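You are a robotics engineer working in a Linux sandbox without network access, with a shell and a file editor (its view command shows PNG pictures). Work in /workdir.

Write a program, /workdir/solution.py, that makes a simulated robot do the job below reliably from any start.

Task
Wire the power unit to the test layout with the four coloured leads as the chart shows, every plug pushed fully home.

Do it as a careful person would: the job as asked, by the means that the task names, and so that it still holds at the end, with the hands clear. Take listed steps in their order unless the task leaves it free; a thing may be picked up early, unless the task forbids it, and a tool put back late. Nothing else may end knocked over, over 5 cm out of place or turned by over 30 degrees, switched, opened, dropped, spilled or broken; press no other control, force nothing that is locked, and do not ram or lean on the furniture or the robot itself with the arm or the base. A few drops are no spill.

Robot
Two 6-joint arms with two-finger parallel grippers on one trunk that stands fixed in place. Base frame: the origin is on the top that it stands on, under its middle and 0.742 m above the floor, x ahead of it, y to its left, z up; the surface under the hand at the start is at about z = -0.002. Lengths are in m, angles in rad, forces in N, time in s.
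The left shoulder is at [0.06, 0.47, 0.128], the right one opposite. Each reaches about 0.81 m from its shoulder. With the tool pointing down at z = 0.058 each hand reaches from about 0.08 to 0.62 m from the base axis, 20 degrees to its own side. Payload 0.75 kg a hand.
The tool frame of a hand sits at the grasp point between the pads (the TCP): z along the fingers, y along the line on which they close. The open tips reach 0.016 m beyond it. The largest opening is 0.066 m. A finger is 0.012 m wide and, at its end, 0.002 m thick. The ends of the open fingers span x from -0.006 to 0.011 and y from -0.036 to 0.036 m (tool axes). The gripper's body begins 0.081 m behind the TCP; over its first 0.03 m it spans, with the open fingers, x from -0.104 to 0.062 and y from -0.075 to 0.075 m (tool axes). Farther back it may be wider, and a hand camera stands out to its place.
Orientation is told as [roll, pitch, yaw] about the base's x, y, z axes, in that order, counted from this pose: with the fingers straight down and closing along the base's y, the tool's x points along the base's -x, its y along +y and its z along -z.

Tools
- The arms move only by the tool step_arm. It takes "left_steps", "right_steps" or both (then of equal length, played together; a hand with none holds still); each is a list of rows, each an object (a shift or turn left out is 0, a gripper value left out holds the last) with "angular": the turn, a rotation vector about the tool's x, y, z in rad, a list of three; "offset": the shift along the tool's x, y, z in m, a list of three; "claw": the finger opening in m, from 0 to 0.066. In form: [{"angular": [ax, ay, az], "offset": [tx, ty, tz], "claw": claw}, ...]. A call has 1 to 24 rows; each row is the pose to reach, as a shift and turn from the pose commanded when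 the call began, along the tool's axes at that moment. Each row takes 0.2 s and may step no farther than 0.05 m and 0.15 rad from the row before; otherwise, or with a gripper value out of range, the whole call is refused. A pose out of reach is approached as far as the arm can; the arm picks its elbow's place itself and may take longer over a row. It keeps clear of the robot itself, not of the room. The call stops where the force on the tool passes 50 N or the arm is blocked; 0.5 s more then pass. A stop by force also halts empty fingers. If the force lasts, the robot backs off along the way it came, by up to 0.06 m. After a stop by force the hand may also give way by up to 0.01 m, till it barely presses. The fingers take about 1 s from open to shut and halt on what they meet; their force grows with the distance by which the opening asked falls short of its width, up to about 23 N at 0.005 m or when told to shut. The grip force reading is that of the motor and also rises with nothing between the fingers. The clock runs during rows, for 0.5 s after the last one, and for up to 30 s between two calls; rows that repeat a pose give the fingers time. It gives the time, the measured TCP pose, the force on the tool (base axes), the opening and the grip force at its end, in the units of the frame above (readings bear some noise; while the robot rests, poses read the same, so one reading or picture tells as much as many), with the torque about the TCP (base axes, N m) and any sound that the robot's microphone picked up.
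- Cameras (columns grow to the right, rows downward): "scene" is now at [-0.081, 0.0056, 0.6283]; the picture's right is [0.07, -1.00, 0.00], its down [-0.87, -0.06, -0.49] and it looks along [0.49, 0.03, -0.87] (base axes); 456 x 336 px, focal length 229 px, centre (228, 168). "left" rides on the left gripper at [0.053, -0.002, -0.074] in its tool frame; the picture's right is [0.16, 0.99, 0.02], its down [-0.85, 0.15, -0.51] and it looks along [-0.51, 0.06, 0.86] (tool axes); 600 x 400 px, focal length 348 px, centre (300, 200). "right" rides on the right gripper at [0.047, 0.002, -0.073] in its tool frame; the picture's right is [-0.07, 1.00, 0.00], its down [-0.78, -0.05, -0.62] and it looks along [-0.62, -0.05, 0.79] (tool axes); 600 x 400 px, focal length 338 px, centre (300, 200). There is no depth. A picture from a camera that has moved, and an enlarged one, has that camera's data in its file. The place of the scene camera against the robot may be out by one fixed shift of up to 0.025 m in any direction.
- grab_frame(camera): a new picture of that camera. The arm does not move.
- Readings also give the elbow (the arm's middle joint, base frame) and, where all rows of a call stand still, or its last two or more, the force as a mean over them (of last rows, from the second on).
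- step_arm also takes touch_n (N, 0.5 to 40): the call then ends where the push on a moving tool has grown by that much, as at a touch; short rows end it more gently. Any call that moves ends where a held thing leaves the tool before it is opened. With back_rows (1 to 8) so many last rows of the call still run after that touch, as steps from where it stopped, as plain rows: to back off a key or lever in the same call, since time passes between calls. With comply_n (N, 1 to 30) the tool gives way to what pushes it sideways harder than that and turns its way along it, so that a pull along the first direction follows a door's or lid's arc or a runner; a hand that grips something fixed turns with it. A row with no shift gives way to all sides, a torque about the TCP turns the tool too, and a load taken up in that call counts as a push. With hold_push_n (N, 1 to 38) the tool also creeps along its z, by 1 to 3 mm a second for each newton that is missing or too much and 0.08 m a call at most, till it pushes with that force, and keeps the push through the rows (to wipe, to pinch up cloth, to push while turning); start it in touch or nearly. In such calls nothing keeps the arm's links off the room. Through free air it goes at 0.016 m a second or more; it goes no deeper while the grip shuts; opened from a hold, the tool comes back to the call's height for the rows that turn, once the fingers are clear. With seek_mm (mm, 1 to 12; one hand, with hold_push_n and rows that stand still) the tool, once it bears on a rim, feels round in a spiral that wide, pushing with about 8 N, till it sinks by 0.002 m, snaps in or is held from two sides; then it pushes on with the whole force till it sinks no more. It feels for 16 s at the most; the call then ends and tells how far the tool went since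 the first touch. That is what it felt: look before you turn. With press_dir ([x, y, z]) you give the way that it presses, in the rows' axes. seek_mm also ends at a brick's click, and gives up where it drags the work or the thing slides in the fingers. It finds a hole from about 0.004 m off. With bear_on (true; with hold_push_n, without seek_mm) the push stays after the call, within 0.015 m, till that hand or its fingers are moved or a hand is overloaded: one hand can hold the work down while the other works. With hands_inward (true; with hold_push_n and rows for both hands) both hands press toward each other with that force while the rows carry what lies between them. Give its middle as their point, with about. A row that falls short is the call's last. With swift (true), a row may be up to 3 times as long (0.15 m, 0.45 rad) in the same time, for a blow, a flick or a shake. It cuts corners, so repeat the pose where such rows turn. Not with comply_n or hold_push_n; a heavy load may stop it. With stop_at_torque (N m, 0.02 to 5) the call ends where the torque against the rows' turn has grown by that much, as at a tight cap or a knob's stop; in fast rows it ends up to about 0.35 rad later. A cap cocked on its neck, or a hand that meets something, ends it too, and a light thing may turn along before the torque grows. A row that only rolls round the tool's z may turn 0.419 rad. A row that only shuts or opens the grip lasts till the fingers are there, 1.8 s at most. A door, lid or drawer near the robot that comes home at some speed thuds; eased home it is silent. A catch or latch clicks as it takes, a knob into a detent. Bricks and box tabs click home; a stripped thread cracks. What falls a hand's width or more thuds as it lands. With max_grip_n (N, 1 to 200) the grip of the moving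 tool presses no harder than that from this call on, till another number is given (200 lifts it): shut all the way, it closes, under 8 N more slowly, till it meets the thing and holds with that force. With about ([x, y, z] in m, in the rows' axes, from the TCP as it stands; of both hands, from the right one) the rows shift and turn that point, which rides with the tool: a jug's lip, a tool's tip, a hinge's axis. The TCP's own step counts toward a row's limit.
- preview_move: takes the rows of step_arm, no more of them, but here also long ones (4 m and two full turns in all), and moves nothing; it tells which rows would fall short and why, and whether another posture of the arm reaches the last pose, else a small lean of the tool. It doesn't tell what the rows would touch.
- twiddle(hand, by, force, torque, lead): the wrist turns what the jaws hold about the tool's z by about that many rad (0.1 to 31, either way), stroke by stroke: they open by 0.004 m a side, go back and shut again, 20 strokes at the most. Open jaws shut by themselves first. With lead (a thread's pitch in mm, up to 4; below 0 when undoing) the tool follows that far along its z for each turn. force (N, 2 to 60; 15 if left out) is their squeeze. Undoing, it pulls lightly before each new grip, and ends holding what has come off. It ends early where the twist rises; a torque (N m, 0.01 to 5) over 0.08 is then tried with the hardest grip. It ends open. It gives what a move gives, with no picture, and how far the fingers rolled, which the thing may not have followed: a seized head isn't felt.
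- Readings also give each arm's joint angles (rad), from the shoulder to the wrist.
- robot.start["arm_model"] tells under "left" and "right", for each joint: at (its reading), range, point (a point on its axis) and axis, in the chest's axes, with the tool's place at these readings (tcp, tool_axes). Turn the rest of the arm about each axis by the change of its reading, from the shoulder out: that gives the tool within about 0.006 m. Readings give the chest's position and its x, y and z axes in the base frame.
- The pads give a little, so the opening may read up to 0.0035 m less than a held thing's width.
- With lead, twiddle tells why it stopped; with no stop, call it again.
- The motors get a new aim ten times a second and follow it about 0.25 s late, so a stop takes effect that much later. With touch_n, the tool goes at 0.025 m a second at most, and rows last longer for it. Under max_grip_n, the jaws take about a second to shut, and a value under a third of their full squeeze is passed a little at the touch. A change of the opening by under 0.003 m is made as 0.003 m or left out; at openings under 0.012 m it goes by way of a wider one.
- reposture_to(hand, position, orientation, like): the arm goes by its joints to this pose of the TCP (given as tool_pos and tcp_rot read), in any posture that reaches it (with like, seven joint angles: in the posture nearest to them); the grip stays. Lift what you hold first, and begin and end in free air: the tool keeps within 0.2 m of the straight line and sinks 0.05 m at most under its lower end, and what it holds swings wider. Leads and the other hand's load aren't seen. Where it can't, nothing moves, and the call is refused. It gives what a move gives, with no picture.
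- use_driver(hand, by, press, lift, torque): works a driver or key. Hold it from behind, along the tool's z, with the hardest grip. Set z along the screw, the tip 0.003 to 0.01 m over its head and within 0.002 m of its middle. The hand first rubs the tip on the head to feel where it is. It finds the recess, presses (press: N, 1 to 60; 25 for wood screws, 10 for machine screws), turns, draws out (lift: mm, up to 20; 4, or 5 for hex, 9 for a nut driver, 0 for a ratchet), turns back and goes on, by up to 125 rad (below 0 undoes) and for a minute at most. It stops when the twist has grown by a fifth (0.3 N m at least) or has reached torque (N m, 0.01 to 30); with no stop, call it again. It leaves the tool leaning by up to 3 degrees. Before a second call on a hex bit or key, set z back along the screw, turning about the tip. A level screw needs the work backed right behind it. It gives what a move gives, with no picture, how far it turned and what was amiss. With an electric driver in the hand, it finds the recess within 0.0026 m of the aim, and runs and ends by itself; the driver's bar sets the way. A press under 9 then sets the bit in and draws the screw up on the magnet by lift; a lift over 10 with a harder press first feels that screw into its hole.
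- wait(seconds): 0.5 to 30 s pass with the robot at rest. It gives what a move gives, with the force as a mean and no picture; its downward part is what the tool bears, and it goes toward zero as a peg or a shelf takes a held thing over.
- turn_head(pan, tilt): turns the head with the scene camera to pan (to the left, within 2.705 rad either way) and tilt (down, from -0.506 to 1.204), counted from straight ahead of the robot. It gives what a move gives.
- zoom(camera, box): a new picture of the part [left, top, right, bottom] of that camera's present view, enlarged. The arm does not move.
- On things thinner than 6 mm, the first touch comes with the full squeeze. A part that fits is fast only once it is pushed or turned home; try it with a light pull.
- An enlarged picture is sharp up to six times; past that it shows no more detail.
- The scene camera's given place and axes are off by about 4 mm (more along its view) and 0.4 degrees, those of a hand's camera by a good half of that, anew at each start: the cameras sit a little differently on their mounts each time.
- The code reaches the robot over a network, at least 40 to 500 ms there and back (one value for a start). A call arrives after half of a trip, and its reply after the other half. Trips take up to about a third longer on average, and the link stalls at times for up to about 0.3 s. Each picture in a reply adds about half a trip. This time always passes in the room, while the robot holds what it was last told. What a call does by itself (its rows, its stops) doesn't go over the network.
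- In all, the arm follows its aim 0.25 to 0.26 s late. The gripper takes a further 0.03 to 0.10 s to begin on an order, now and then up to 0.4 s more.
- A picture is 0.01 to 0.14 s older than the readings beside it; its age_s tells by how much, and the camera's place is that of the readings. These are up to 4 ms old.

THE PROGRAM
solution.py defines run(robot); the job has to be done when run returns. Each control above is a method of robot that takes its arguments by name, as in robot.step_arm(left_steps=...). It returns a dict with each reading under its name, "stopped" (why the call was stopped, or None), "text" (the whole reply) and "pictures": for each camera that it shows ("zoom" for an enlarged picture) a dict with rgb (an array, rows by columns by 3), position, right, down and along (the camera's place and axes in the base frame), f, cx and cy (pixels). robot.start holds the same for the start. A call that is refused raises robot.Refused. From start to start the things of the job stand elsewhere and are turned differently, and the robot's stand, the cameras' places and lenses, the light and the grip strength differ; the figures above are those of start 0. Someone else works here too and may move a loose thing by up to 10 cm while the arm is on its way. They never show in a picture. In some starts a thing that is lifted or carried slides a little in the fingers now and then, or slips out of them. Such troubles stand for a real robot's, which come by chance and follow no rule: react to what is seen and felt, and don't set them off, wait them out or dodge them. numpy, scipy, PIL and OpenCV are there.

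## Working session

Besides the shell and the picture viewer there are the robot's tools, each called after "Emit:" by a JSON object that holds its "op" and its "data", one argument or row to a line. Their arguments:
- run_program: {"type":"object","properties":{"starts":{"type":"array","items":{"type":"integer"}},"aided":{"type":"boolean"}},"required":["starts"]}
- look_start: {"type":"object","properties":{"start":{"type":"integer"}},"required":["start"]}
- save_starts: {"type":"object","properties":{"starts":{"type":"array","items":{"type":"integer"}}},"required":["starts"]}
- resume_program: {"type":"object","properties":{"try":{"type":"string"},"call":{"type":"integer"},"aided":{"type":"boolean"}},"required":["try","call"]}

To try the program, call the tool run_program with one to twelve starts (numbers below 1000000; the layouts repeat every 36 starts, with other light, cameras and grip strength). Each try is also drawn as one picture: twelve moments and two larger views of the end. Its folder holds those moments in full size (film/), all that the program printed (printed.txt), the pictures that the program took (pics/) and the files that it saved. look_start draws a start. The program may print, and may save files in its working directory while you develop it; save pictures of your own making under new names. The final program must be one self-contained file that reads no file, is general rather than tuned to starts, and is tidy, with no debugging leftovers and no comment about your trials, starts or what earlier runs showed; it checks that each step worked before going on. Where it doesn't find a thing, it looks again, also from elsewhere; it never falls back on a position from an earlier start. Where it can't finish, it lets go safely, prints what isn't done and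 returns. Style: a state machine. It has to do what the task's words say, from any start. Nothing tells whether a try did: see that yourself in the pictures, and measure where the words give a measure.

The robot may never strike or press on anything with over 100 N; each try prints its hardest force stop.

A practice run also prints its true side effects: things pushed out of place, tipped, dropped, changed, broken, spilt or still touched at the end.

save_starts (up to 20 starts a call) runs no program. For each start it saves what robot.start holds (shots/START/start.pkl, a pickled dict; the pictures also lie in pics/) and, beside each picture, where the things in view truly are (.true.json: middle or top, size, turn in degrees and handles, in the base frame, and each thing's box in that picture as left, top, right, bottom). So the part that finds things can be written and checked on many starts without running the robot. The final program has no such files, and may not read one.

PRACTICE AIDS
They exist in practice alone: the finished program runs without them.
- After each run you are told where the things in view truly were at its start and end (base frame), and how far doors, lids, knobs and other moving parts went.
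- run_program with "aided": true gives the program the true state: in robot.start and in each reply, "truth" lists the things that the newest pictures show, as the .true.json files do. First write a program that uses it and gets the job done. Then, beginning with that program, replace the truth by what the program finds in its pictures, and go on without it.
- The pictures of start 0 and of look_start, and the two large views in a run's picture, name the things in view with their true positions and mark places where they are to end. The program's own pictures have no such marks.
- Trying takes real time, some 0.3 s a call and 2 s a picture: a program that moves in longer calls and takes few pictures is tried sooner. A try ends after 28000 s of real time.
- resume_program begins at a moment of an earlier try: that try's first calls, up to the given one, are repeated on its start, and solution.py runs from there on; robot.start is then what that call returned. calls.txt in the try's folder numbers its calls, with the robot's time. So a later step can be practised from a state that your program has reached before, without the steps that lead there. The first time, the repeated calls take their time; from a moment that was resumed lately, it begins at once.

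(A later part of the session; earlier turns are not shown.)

```bash
cd /workdir; grep -v -e settle -e ' push ' -e ' spot ' runs/013_start9/out.txt | sed 's/  */ /g' | cut -c1-170 | head -90
```

```text
[0] == begin_round right None
[0] == find_units right None
[6] == survey right None
[56] CAL 0.00035484782160651664 [43, 33] [ 0.4074 0.2722 0.0305 -0.0352 0.0511 0.396 -0.0904 0.0294 -0.0345 0.0642]
[56] == read_chart left None
[63] labels [0 1 2 3] [0.88 0.97 0.96 0.98] [0.07 0.18 0.15 0.18]
[71] labels [2 0 3 1] [0.98 0.97 0.99 0.91] [ 0.64 -0.11 0.69 0.68]
[71] == begin_round right None
[71] == scan_bench right None
[86] == choose right None
[86] option red Grasp(about=0, tilt=0.38, roll=0, along=-0.002, opening=0.027)
[86] option blue Grasp(about=0, tilt=0.38, roll=0, along=-0.002, opening=0.027)
[86] option green Grasp(about=0, tilt=0.38, roll=0, along=-0.002, opening=0.027)
[86] option yellow Grasp(about=0, tilt=0.38, roll=0, along=-0.002, opening=0.027)
[86] == approach right ('green', 'test layout')
[89] seen green [ 330.2 -170.8 1. ] ypr [109.1 -0.5 1.6] w 12.28 m 0.74
[89] approach: the green plug does not lie as it did
[89] == let_go right ('green', 'test layout')
[90] == begin_round right ('green', 'test layout')
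[90] == scan_bench right ('green', 'test layout')
[109] == choose right ('green', 'test layout')
[109] option red Grasp(about=0, tilt=0.38, roll=0, along=-0.002, opening=0.027)
[109] option blue Grasp(about=0, tilt=0.38, roll=0, along=-0.002, opening=0.027)
[109] option green Grasp(about=0, tilt=0.38, roll=0, along=-0.002, opening=0.027)
[109] option yellow Grasp(about=0, tilt=0.38, roll=0, along=-0.002, opening=0.027)
[109] == approach right ('green', 'test layout')
[112] seen green [ 330.2 -170.3 1.2] ypr [109.1 0.3 0.5] w 12.32 m 0.76
[112] approach: the green plug does not lie as it did
[112] == let_go right ('green', 'test layout')
[113] == begin_round right ('green', 'test layout')
[113] == scan_bench right ('green', 'test layout')
[128] == choose right ('green', 'test layout')
[128] option red Grasp(about=0, tilt=0.38, roll=0, along=-0.002, opening=0.027)
[128] option blue Grasp(about=0, tilt=0.38, roll=0, along=-0.002, opening=0.027)
[128] option green Grasp(about=0, tilt=0.38, roll=0, along=-0.002, opening=0.027)
[128] option yellow Grasp(about=0, tilt=0.38, roll=0, along=-0.002, opening=0.027)
[128] == approach right ('red', 'test layout')
[132] seen red [ 247.8 -279.2 2. ] ypr [69.2 0.4 0.2] w 12.45 m 0.80
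[132] approach: the red plug does not lie as it did
[132] == let_go right ('red', 'test layout')
[133] == begin_round right ('red', 'test layout')
[133] == scan_bench right ('red', 'test layout')
[150] == choose right ('red', 'test layout')
[150] option red Grasp(about=0, tilt=0.38, roll=0, along=-0.002, opening=0.027)
[150] option blue Grasp(about=0, tilt=0.38, roll=0, along=-0.002, opening=0.027)
[150] option green Grasp(about=0, tilt=0.38, roll=0, along=-0.002, opening=0.027)
[150] option yellow Grasp(about=0, tilt=0.38, roll=0, along=-0.002, opening=0.027)
[150] == approach right ('red', 'test layout')
[153] seen red [ 247.7 -279. 1.9] ypr [69.2 0.3 0.2] w 12.44 m 0.76
[153] approach: the red plug does not lie as it did
[153] == let_go right ('red', 'test layout')
[154] == begin_round right ('red', 'test layout')
[154] == scan_bench right ('red', 'test layout')
[171] == choose right ('red', 'test layout')
[171] option red Grasp(about=0, tilt=0.38, roll=0, along=-0.002, opening=0.027)
[171] option blue Grasp(about=0, tilt=0.38, roll=0, along=-0.002, opening=0.027)
[171] option green Grasp(about=0, tilt=0.38, roll=0, along=-0.002, opening=0.027)
[171] option yellow Grasp(about=0, tilt=0.38, roll=0, along=-0.002, opening=0.027)
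[171] == approach right ('yellow', 'test layout')
[174] seen yellow [ 190.6 -186.2 2.3] ypr [108.7 -0.1 -0.3] w 12.51 m 0.80
[174] approach: the yellow plug does not lie as it did
[174] == let_go right ('yellow', 'test layout')
[175] == begin_round right ('yellow', 'test layout')
[175] == scan_bench right ('yellow', 'test layout')
[190] == choose right ('yellow', 'test layout')
[190] option red Grasp(about=0, tilt=0.38, roll=0, along=-0.002, opening=0.027)
[190] option blue Grasp(about=0, tilt=0.38, roll=0, along=-0.002, opening=0.027)
[190] option green Grasp(about=0, tilt=0.38, roll=0, along=-0.002, opening=0.027)
[190] option yellow Grasp(about=0, tilt=0.38, roll=0, along=-0.002, opening=0.027)
[190] == approach right ('yellow', 'test layout')
[193] seen yellow [ 190.9 -186.2 2.3] ypr [108.8 -0.4 -0.4] w 12.51 m 0.80
[193] approach: the yellow plug does not lie as it did
[193] == let_go right ('yellow', 'test layout')
[194] == begin_round right ('yellow', 'test layout')
[194] == scan_bench right ('yellow', 'test layout')
[209] == choose right ('yellow', 'test layout')
[209] option red Grasp(about=0, tilt=0.38, roll=0, along=-0.002, opening=0.027)
[209] option blue Grasp(about=0, tilt=0.38, roll=0, along=-0.002, opening=0.027)
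[209] option green Grasp(about=0, tilt=0.38, roll=0, along=-0.002, opening=0.027)
[209] option yellow Grasp(about=0, tilt=0.38, roll=0, along=-0.002, opening=0.027)
[209] == approach right ('blue', 'test layout')
[212] seen blue [ 129.8 -284.4 1.9] ypr [115.2 -0.1 0.5] w 12.44 m 0.80
[212] approach: the blue plug does not lie as it did
[212] == let_go right ('blue', 'test layout')
[213] == begin_round right ('blue', 'test layout')
[213] == scan_bench right ('blue', 'test layout')
[228] == choose right ('blue', 'test layout')
[228] option red Grasp(about=0, tilt=0.38, roll=0, along=-0.002, opening=0.027)
[228] option blue Grasp(about=0, tilt=0.38, roll=0, along=-0.002, opening=0.027)
[228] option green Grasp(about=0, tilt=0.38, roll=0, along=-0.002, opening=0.027)
```

```bash
cd /workdir/dev && wc -l src/* && cat src/10_head.py src/20_arm.py
```

```text
   97 src/10_head.py
  256 src/20_arm.py
   45 src/30_rings.py
   95 src/32_panels.py
  142 src/40_room.py
  109 src/50_plugs.py
   47 src/52_leads.py
   68 src/60_chart.py
   61 src/65_grasps.py
  447 src/70_job.py
 1367 total
"""Wires the power unit to the test layout as the chart shows."""
from dataclasses import dataclass
from functools import cached_property
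from itertools import product

import cv2
import numpy as np
from scipy import ndimage
from scipy.optimize import least_squares, linear_sum_assignment
from scipy.spatial.distance import cdist
from scipy.spatial.transform import Rotation

UP = np.array([0.0, 0.0, 1.0])
FINGERS_DOWN = np.diag([-1.0, 1.0, -1.0])
WIDE_OPEN = 0.066
GRIP = np.array([0.002, 0.0, 0.013])        # where a plug's middle belongs between the fingertips (tool axes)
BETWEEN = np.array([-0.6, 0.0, 0.8])        # a line of sight between the fingers (tool axes)
BEYOND = np.array([-0.28, 0.0, 0.96])       # one beyond their tips, where the whole width is in view
LEADS = {"red": (3, 0.68), "blue": (223, 0.72), "green": (141, 0.54), "yellow": (50, 0.68)}  # hue, saturation
LIFT = 0.065                                # how high plugs are carried
RING_RADIUS = 0.008
SOCKET_HEIGHT = 0.034                       # of the sockets over the bench that their units stand on


# ---------------------------------------------------------------- geometry

def turn(vector):
    return cv2.Rodrigues(np.asarray(vector, float))[0]


def turn_vector(matrix):
    return Rotation.from_matrix(matrix).as_rotvec()


def unit(vector):
    return vector / np.linalg.norm(vector, axis=-1, keepdims=True)


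def wrap(angle):
    return (angle + np.pi) % (2 * np.pi) - np.pi


def heading(yaw):
    return np.array([np.cos(yaw), np.sin(yaw), 0.0])


def hand_axes(yaw, tilt, roll=0.0):
    """Tool axes facing `yaw`, the fingers swung forward from straight down by `tilt`."""
    return turn([0, 0, yaw]) @ turn([roll, 0, 0]) @ turn([0, -tilt, 0]) @ FINGERS_DOWN


@dataclass
class Pose:
    p: np.ndarray
    R: np.ndarray

    @staticmethod
    def level(position, yaw=0.0):
        return Pose(np.array(position, float), turn([0, 0, yaw]))

    @staticmethod
    def putting(point, target, axes):
        """The pose with these axes that has its own point at the target."""
        return Pose(target - axes @ point, axes)

    @property
    def yaw(self):
        return np.arctan2(self.R[1, 0], self.R[0, 0])

    def __matmul__(self, other):
        return Pose(self.p + self.R @ other.p, self.R @ other.R)

    def inverse(self):
        return Pose(-self.R.T @ self.p, self.R.T)

    def outer(self, points):
        return np.asarray(points) @ self.R.T + self.p

    def inner(self, points):
        return (np.asarray(points) - self.p) @ self.R

    def shifted(self, shift):
        return Pose(self.p + shift, self.R)

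    def toward(self, other, part):
        return Pose(self.p + part * (other.p - self.p),
                    self.R @ turn(part * turn_vector(self.R.T @ other.R)))

    def steps_to(self, other, length, angle):
        return max(1, int(np.ceil(max(np.linalg.norm(other.p - self.p) / length,
                                      np.linalg.norm(turn_vector(self.R.T @ other.R)) / angle))))


class Setback(Exception):
    """A step did not work out; the state machine decides how to go on."""


# ---------------------------------------------------------------- arms

class Chain:
    """Kinematics of one arm: waist, shoulder, elbow and a spherical wrist."""

    JOINTS = [0, 1, 3, 4, 5, 6]

    def __init__(self, model, chest):
        self.limits = np.array(model["range"])[self.JOINTS]
        self.points = np.array(model["point"])[self.JOINTS] + chest
        self.axes = unit(np.array(model["axis"])[self.JOINTS])
        self.tool = Pose(np.array(model["tcp"]) + chest, turn(turn_vector(np.array(model["tool_axes"]).T)))
        self.tool, self.points, self.axes = self.links(-np.array(model["at"])[self.JOINTS])
        self.wrist_in_tool = self.tool.inner(self.points[4])

    def links(self, q):
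        """The tool's pose, and a point on each joint's axis with that axis."""
        R, shift, points, axes = np.eye(3), np.zeros(3), [], []
        for point, axis, angle in zip(self.points, self.axes, q):
            points.append(R @ point + shift)
            axes.append(R @ axis)
            R = R @ turn(axis * angle)
            shift = points[-1] - R @ point
        return Pose(shift, R) @ self.tool, np.array(points), np.array(axes)

    def pose(self, q):
        return self.links(q)[0]

    def jacobian(self, q, point):
        """How a point given in tool axes moves with each joint."""
        tool, points, axes = self.links(q)
        return np.cross(axes, tool.outer(point) - points).T

    def joints(self, pose):
        """Joint angles for a pose, elbow up; they may lie outside the limits."""
        upper, fore = self.points[2] - self.points[1], self.points[4] - self.points[2]
        reach = pose.outer(self.wrist_in_tool) - self.points[1]
        a, b, c = (np.linalg.norm(v) for v in (upper, fore, reach))
        rise = [np.arcsin(v[2] / n) for v, n in ((upper, a), (fore, b), (reach, c))]
        at_shoulder = np.arccos(np.clip((a * a + c * c - b * b) / (2 * a * c), -1, 1))
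        bend = np.arccos(np.clip((c * c - a * a - b * b) / (2 * a * b), -1, 1))
        q = np.zeros(6)
        q[0] = self.axes[0, 2] * wrap(np.arctan2(reach[1], reach[0]) - np.arctan2(upper[1], upper[0]))
        q[1] = rise[0] - rise[2] - at_shoulder
        q[2] = bend - rise[0] + rise[1]
        arm = turn(self.axes[0] * q[0]) @ turn(self.axes[1] * q[1]) @ turn(self.axes[2] * q[2])
        basis = np.column_stack([self.axes[3], self.axes[4], np.cross(self.axes[3], self.axes[4])])
        M = basis.T @ arm.T @ pose.R @ self.tool.R.T @ basis
        q[3] = np.arctan2(M[1, 0], -M[2, 0])
        q[4] = np.arccos(np.clip(M[0, 0], -1, 1))
        q[5] = np.arctan2(M[0, 1], M[0, 2]) * np.sign(self.axes[3] @ self.axes[5])
        return q

    def weight_torque(self, q):
        tool, points, axes = self.links(q)
        masses = ((0.8, (points[1] + points[2]) / 2, 2), (0.7, (points[2] + points[4]) / 2, 3),
                  (0.9, 0.45 * points[4] + 0.55 * tool.p, 5))
        torque = np.zeros(6)
        for mass, centre, n in masses:
            torque[:n] += (np.cross(centre - points[:n], -9.8 * mass * UP) * axes[:n]).sum(1)
        return torque


class Arm:
    """One arm with its camera. Poses are true ones: the joints' zero errors are allowed for."""

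    SAG = np.array([0, 2.8, 2.9, 8.0, 4.0, 0]) * 1e-3
    GIVE = np.array([14, 3.5, 4.6, 14, 8, 27]) * 1e-3
    PLAY = np.array([4.0, 1.0, 2.0, 2.5, 1.5, 4.0]) * 1e-3
    PLAY_PER_TORQUE = np.array([0, 1.5, 1.3, 0, 2.0, 0]) * 1e-3

    def __init__(self, robot, name):
        start, model = robot.start, robot.start["arm_model"][name]
        self.robot, self.name = robot, name
        self.side = 1 if name == "left" else -1
        self.chain = Chain(model, np.round(start["chest position"], 3))
        self.errors = np.zeros(12)
        self.read(start)
        self.mount = self.chain.pose(self.q).inverse() @ reported_pose(start["pictures"][name])
        self.lens = Picture(self, start["pictures"][name])
        self.aim = self.chain.pose(self.q - self.sag(self.q))
        self.bias = np.zeros(6)
        self.slid = np.zeros(6)
        self.white = None

    def read(self, reply):
        rotation = Rotation.from_euler("xyz", reply[self.name + "_tcp_rot"]).as_matrix()
        self.q = self.chain.joints(Pose(np.array(reply[self.name + "_tool_pos"]), rotation @ FINGERS_DOWN))
        self.width = reply[self.name + "_grip_width"]
        self.force = np.array(reply.get(self.name + "_mean force", reply[self.name + "_force"]))

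    def pose_at(self, q):
        return self.chain.pose(q + self.errors[:6])

    def joints_for(self, pose):
        q = self.chain.joints(pose) - self.errors[:6]
        q[5] = wrap(q[5])
        return q

    @property
    def pose(self):
        return self.pose_at(self.q)

    @property
    def eye(self):
        """The camera's pose in tool axes."""
        return Pose(self.mount.p + self.errors[6:9], turn(self.errors[9:]) @ self.mount.R)

    def sag(self, q):
        return self.SAG * self.chain.weight_torque(q)

    def play(self, q):
        """Half the width of the band in which friction holds each joint."""
        return self.PLAY + self.PLAY_PER_TORQUE * abs(self.chain.weight_torque(q))

    def send(self, aims, claw=None, **options):
        """Plays up to 24 commanded poses and learns from where the joints come to rest."""
        rows = [{"offset": self.aim.inner(aim.p).tolist(), "angular": turn_vector(self.aim.R.T @ aim.R).tolist()}
                for aim in aims]
        if claw is not None:
            rows[0]["claw"] = float(claw)
        before = self.q
        reply = self.robot.step_arm(**{self.name + "_steps": rows}, **options)
        self.read(reply)
        self.aim = aims[-1]
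        if reply["stopped"]:
            self.aim = self.chain.pose(self.q)
            raise Setback(f"{self.name} arm {reply['stopped']}")
        self.slid = np.sign(self.q - before) * (abs(self.q - before) > 0.002)
        return reply

    def learn_friction(self):
        off = self.q - self.chain.joints(self.aim) - self.sag(self.q)
        play = self.play(self.q)
        self.bias = np.where(self.slid != 0, off + self.slid * play, np.clip(self.bias, off - play, off + play))

    def follow(self, path):
        """Moves through a list of joint angles."""
        aims, last = [], self.aim
        for q in path:
            aim = self.chain.pose(q - self.sag(q) - self.bias)
            n = last.steps_to(aim, 0.048, 0.14)
            aims += [last.toward(aim, (k + 1) / n) for k in range(n)]
            last = aim
        aims += [last] * 2
        while aims:
            n = len(aims) if len(aims) <= 20 else min(20, len(aims) - 4)
            self.send(aims[:n])
            aims = aims[n:]

    def glide(self, aim, rest=1):
        n = min(self.aim.steps_to(aim, 0.008, 0.05), 20)
        return self.send([self.aim.toward(aim, (k + 1) / n) for k in range(n)] + [aim] * rest)

    def aim_for(self, point, target):
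        """The command that brings a point (tool axes) to the target in spite of the joints' friction."""
        aim, play, offset = self.aim, self.play(self.q), self.sag(self.q) + self.bias
        for _ in range(80):
            middle = self.chain.joints(aim) + offset
            miss = target - self.pose_at(np.clip(self.q, middle - play, middle + play)).outer(point)
            if np.linalg.norm(miss) < 3e-5:
                break
            aim = aim.shifted(0.8 * miss)
        return aim

    def settle(self, point, target, tolerance, tries=6):
        """Small moves until the point is read within the tolerance of the target."""
        for _ in range(tries):
            if np.linalg.norm(target - self.pose.outer(point)) < tolerance:
                break
            self.glide(self.aim_for(point, target))
            self.learn_friction()
            note("     settle", ((target - self.pose.outer(point)) * 1000).round(1), self.force.round(0))

    def grip(self, opening):
        if abs(opening - self.width) > 0.003:
            self.send([self.aim] * 2, claw=opening)

    def press(self, point, direction, stages):
        """Pushes a point of the tool along a line, yielding each reply.

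        A stage is a force, for which each joint is led by as much as it will give, and a further lead along the line.
        """
        aimed, start, q = self.chain.joints(self.aim), self.pose, self.q
        give = self.GIVE * (self.chain.jacobian(q, point).T @ direction)
        for force, lead in stages:
            ahead = start.shifted(((self.pose.p - start.p) @ direction + lead) * direction)
            yield self.glide(self.chain.pose(aimed + self.joints_for(ahead) - q + force * give), rest=2)

    def relax(self):
        self.glide(self.chain.pose(self.q - self.sag(self.q) - self.bias))

    def viewpoint(self, target, sight, yaw, tilt, roll, distance):
        return Pose.putting(self.eye.p + distance * sight, target, hand_axes(yaw, tilt, roll))

    def look(self):
        return Picture(self, self.robot.grab_frame(camera=self.name)["pictures"][self.name])

    def zoom(self, point, span):
        """An enlarged picture round a point, about `span` metres high there."""
        seen = (self.pose @ self.eye).inner(point)
        size = np.array(self.lens.rgb.shape[1::-1])
        half = size / 2 * np.clip(span / max(seen[2], 0.01) * self.lens.f / size[1], 1 / 6, 1)
        middle = np.clip(self.lens.pixels(seen), half, size - half)
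        box = np.r_[middle - half, middle + half].round().astype(int).tolist()
        return Picture(self, self.robot.zoom(camera=self.name, box=box)["pictures"]["zoom"])


def reported_pose(data):
    axes = np.column_stack([data["right"], data["down"], data["along"]])
    return Pose(np.array(data["position"], float), turn(turn_vector(axes)))


class Picture:
    """A hand camera's picture; its pose follows the arm's calibration as that improves."""

    def __init__(self, arm, data):
        self.arm, self.rgb, self.f = arm, np.ascontiguousarray(data["rgb"]), float(data["f"])
        self.centre = np.array([data["cx"], data["cy"]]) - 0.5
        self.q = arm.chain.joints(reported_pose(data) @ arm.mount.inverse())
        self.tints, self.place, self.placed_with = {}, None, None

    @property
    def tool(self):
        return self.arm.pose_at(self.q)

    @property
    def camera(self):
        if self.placed_with is not self.arm.errors:
            self.placed_with, self.place = self.arm.errors, self.tool @ self.arm.eye
        return self.place

    @cached_property
    def rings(self):
        return find_rings(self)

    def pixels(self, seen):
        """Pixels of points given in camera axes."""
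        return seen[..., :2] / np.maximum(seen[..., 2:], 1e-3) * self.f + self.centre

    def project(self, points):
        return self.pixels(self.camera.inner(points))

    def rays(self, pixels):
        flat = (np.asarray(pixels, float) - self.centre) / self.f
        return unit(np.concatenate([flat, np.ones_like(flat[..., :1])], -1)) @ self.camera.R.T

    def colours_at(self, points):
        """A picture of a grid of points; black where they are out of view."""
        return cv2.remap(self.rgb, self.project(points).astype(np.float32), None, cv2.INTER_LINEAR)

    def on_plane(self, pixels, point, normal):
        rays, eye = self.rays(pixels), self.camera.p
        return eye + rays * ((point - eye) @ normal / (rays @ normal))[..., None]
```

```bash
cd /workdir/dev && cat src/50_plugs.py src/52_leads.py src/65_grasps.py
```

```text
# ---------------------------------------------------------------- plugs and cords

# How far a plug may stray from a guess: along and about its own x, y, z, and in size.
LYING = (0.01, 0.01, 0.003, 0.1, 0.05, 0.3, 0.03)
HELD = (0.005, 0.003, 0.004, 0.03, 0.2, 0.05, 0.001)
SEATED = (0.005, 0.002, 0.0002, 0.1, 0.03, 0.03, 0.001)


def tint(picture, colour):
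    """How strongly each pixel has a lead's colour; the bench's brightness counts as one."""
    if colour not in picture.tints:
        balanced = cv2.GaussianBlur(picture.rgb / picture.arm.white, (0, 0), 0.5 if picture.f < 500 else 1.2)
        hue, saturation, value = cv2.split(cv2.cvtColor(balanced.astype(np.float32), cv2.COLOR_RGB2HSV))
        lead_hue, lead_saturation = LEADS[colour]
        like = np.clip((32 - abs((hue - lead_hue + 180) % 360 - 180)) / 14, 0, 1)
        picture.tints[colour] = like * value * np.clip(2 * saturation / lead_saturation - 0.6, 0, 1)
    return picture.tints[colour]


def circle_at(x, radius):
    angles = np.linspace(0, 2 * np.pi, 24, endpoint=False)
    return np.column_stack([np.full(24, x), radius * np.cos(angles), radius * np.sin(angles)])


def rounded_box(half, radius):
    ball = np.vstack([circle_at(np.sin(a), np.cos(a)) for a in np.linspace(-np.pi / 2, np.pi / 2, 9)])
    corners = np.array(list(product((-1, 1), repeat=3)))
    return np.vstack([c * (np.array(half) - radius) + radius * ball[np.all(ball * c > -1e-9, 1)] for c in corners])


@dataclass(eq=False)
class Plug:
    """A plug: the middle of its body with x toward the pin, and the body's width, which scales the rest."""

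    colour: str
    pose: Pose
    width: float
    match: float = 0.0          # the share of its outline that the pictures bear out
    beside: np.ndarray = None   # points of the leads that lie round it

    FACE, TIP, TAIL = 1.075, 1.775, -1.9
    BODY = rounded_box((FACE, 0.5, 0.5), 0.165)
    BOOT = np.vstack([circle_at(-FACE, 0.335), circle_at(TAIL, 0.205)])
    CORD = np.vstack([circle_at(TAIL + 0.05, 0.22), circle_at(TAIL - 1, 0.3)])

    def point(self, along):
        return self.pose.outer([along * self.width, 0, 0])

    def pixels(self, picture, points):
        return picture.project(self.pose.outer(points * self.width))

    def outline(self, picture):
        """Points of the model on its coloured outline, and the outline's normals in the picture."""
        hulls = []
        for part in (self.BODY, self.BOOT, self.CORD):
            pixels = self.pixels(picture, part).astype(np.float32)
            order = cv2.convexHull(pixels, returnPoints=False)[:, 0]
            hulls.append((part[np.r_[order, order[0]]], pixels[np.r_[order, order[0]]]))
        points, normals = [], []
        for (part, pixels), count in zip(hulls, (80, 30)):
            sides = np.diff(pixels, axis=0)
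            run = np.r_[0, np.cumsum(np.linalg.norm(sides, axis=1))]
            for at in np.interp((np.arange(count) + 0.5) / count * run[-1], run, np.arange(len(run))):
                k, t = int(at), at % 1
                pixel = (pixels[k] + t * sides[k]).tolist()
                if all(other is pixels or cv2.pointPolygonTest(other, pixel, False) < 0 for _, other in hulls):
                    points.append(part[k] + t * (part[k + 1] - part[k]))
                    normals.append([sides[k, 1], -sides[k, 0]])
        return np.array(points), unit(np.array(normals))

    def edges(self, picture, reach):
        """Looks across the outline for the colour's edge: model points, normals, pixels found, share found."""
        points, normals = self.outline(picture)
        scale = picture.f / np.linalg.norm(self.pose.p - picture.camera.p)
        steps = np.linspace(-1, 1, 2 * int(reach * scale) + 9) * (int(reach * scale) + 4)
        lines = self.pixels(picture, points)[:, None] + normals[:, None] * steps[:, None]
        profiles = np.sqrt(sample(tint(picture, self.colour), lines) + 0.05)
        fall = ndimage.gaussian_filter1d(-profiles, 1.5, axis=1, order=1, mode="nearest")
        best = (fall * (1 - 0.4 * (steps / steps[-1]) ** 2)).argmax(1)
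        rows = np.arange(len(points))
        found = fall[rows, best] > 0.022
        return points[found], normals[found] / scale, lines[rows, best][found], found.mean()

    def changed(self, change):
        """Shifted along and turned about its own axes (six numbers), and grown by a share (the seventh)."""
        return Plug(self.colour, self.pose @ Pose(change[:3], turn(change[3:6])), self.width * (1 + change[6]))

    def fitted(self, pictures, spread, reach=0.004):
        """The plug that fits the pictures; `spread` tells how far each number may stray from this one's."""
        def misfits(values):
            plug = self.changed(values * spread)
            return [((plug.pixels(picture, points) - pixels) * normals).sum(1)
                    for picture, (points, normals, pixels, _) in zip(pictures, edges)]

        def residuals(values):
            ratio = np.concatenate(misfits(values)) / noise
            return np.r_[0.3 * np.sign(ratio) * np.sqrt(np.log1p(ratio ** 2)) * noise / 0.0001, values]

        values = np.zeros(7)
        for limit in np.geomspace(reach, 0.0006, 5):
            edges = [self.changed(values * spread).edges(picture, limit) for picture in pictures]
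            noise = limit / 4
            values = least_squares(residuals, values, method="lm", max_nfev=60).x
        plug = self.changed(values * spread)
        plug.match = min(edge[3] * np.sum(abs(misfit) < 0.0004) / max(len(misfit), 1)
                         for misfit, edge in zip(misfits(values), edges))
        return plug


def lead_points(picture, room, colour):
    """Where on the bench the picture shows a lead, and half the lead's thickness at each of these points."""
    mask = cv2.medianBlur((tint(picture, colour) > 0.22).astype(np.uint8), 3)
    rays, eye = picture.rays(np.column_stack([columns, rows])), picture.camera
    keep = rays[:, 2] < -0.35
    for height in (0.2, 0.13, 0.07, SOCKET_HEIGHT, 0.005):
        points = eye.p + rays * (room.bench + height - eye.p[2]) / np.minimum(rays[:, 2:], -0.35)
        for block in room.furniture + room.plugs + room.stands:
            keep &= block.distance(points) > 0
    inside = cv2.distanceTransform(mask, cv2.DIST_L2, 5)[rows, columns] - 0.7
    return points[keep], (inside * eye.inner(points)[:, 2] / picture.f)[keep]


def thinned(points, step):
    return np.unique(np.round(points / step), axis=0) * step


def plug_spots(points, thickness):
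    """The middles of the places where a lead is as thick as a plug."""
    thick, spots = points[thickness > 0.0042], []
    while len(thick):
        near = np.linalg.norm(thick - thick[0], axis=1) < 0.03
        spots.append(thick[near].mean(0))
        thick = thick[~near]
    return spots


def plug_near(picture, room, colour, place, width):
    """The plug of a colour that lies nearest to a place in an enlarged picture, or None."""
    points, thickness = lead_points(picture, room, colour)
    spots = plug_spots(points, thickness)
    if not spots:
        return None
    middle = min(spots, key=lambda spot: np.linalg.norm(spot - place))

    def filled(yaw):
        x, y, _ = Pose.level(middle, yaw).inner(points[::5]).T / width
        return np.sum((abs(y) < np.where(x > -Plug.FACE, 0.55, 0.3)) & (x < Plug.FACE) & (x > Plug.TAIL - 0.3))

    yaw = max(np.linspace(-np.pi, np.pi, 72), key=filled)
    plug = Plug(colour, Pose.level([*middle[:2], room.bench + width / 2], yaw), width).fitted([picture], LYING)
    others = [lead_points(picture, room, other)[0] for other in LEADS if other != colour]
    plug.beside = thinned(np.vstack(others + [points[abs(plug.pose.inner(points)[:, 1]) > 0.013]]), 0.001)
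    return plug


# ---------------------------------------------------------------- grasps

@dataclass
class Grasp:
    """A way to take a lying plug by its sides. One that is not fit for plugging in serves to lay it out better."""

    about: float
    tilt: float
    roll: float
    along: float
    opening: float

    @property
    def cost(self):
        fit = self.about == 0 and 0.25 < self.tilt < 0.6 and abs(self.roll) < 0.3
        return (3 * (not fit) + abs(self.tilt - 0.38 * fit) + 4 * abs(self.roll)
                + 200 * abs(self.along + 0.002) + 100 * (0.027 - self.opening))

    def pose(self, plug, height=0.0):
        yaw = plug.pose.yaw + self.about
        axes, up = hand_axes(yaw, self.tilt, self.roll), turn(self.roll * heading(yaw)) @ UP
        tips = np.array(list(product((-0.004, 0.008), (-self.opening / 2, self.opening / 2), [0.016])))
        sunk = max(0.0, 0.001 - plug.width / 2 - ((tips - GRIP) @ axes[2]).min())
        return Pose.putting(GRIP, plug.pose.outer([self.along, 0, 0]) + (height + sunk) * up, axes)

    def has_room(self, plug):
        x, y, _ = Pose.level(plug.pose.p, plug.pose.yaw).inner(plug.beside).T
        return np.sum((abs(x - self.along) < 0.0075) & (abs(y) < self.opening / 2 + 0.0035)) < 4


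GRASPS = sorted((Grasp(*values) for values in product(
    (0, np.pi), (0.38, 0.28, 0.52, 0.0, -0.25, -0.5), (0, 0.22, -0.22, 0.42, -0.42),
    (-0.002, -0.006, 0.002, 0.007), (0.027, 0.021))), key=lambda grasp: grasp.cost)


def best_grasp(room, arm, plug):
    for grasp in GRASPS:
        if grasp.has_room(plug) and all(room.allows(arm, grasp.pose(plug, height), grasp.opening, 0.005)
                                        for height in (0.0, LIFT)):
            return grasp
    return None


def cord_pinch(room, arm, cord, others, near):
    """A pose that pinches the cord where it lies free, as close to a place as can be; None if there is none."""
    spots = thinned(cord, 0.008)
    for spot in spots[np.argsort(np.linalg.norm(spots - near, axis=1))]:
        piece = cord[np.linalg.norm(cord - spot, axis=1) < 0.016]
        middle = piece.mean(0)
        if (len(piece) < 20 or np.linalg.norm(middle - near) < 0.04
                or cdist([middle], others).min(initial=1.0) < 0.018):
            continue
        direction = np.linalg.svd(piece - middle)[2][0]
        for tilt, about in product((0.0, 0.2, -0.2), (0, np.pi)):
            axes = hand_axes(np.arctan2(direction[1], direction[0]) + about, tilt)
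            pose = Pose.putting(GRIP, np.r_[middle[:2], room.bench + 0.003], axes)
            if all(room.allows(arm, pose.shifted(height * UP), 0.02, 0.005) for height in (0.0, LIFT)):
                return pose
    return None
```

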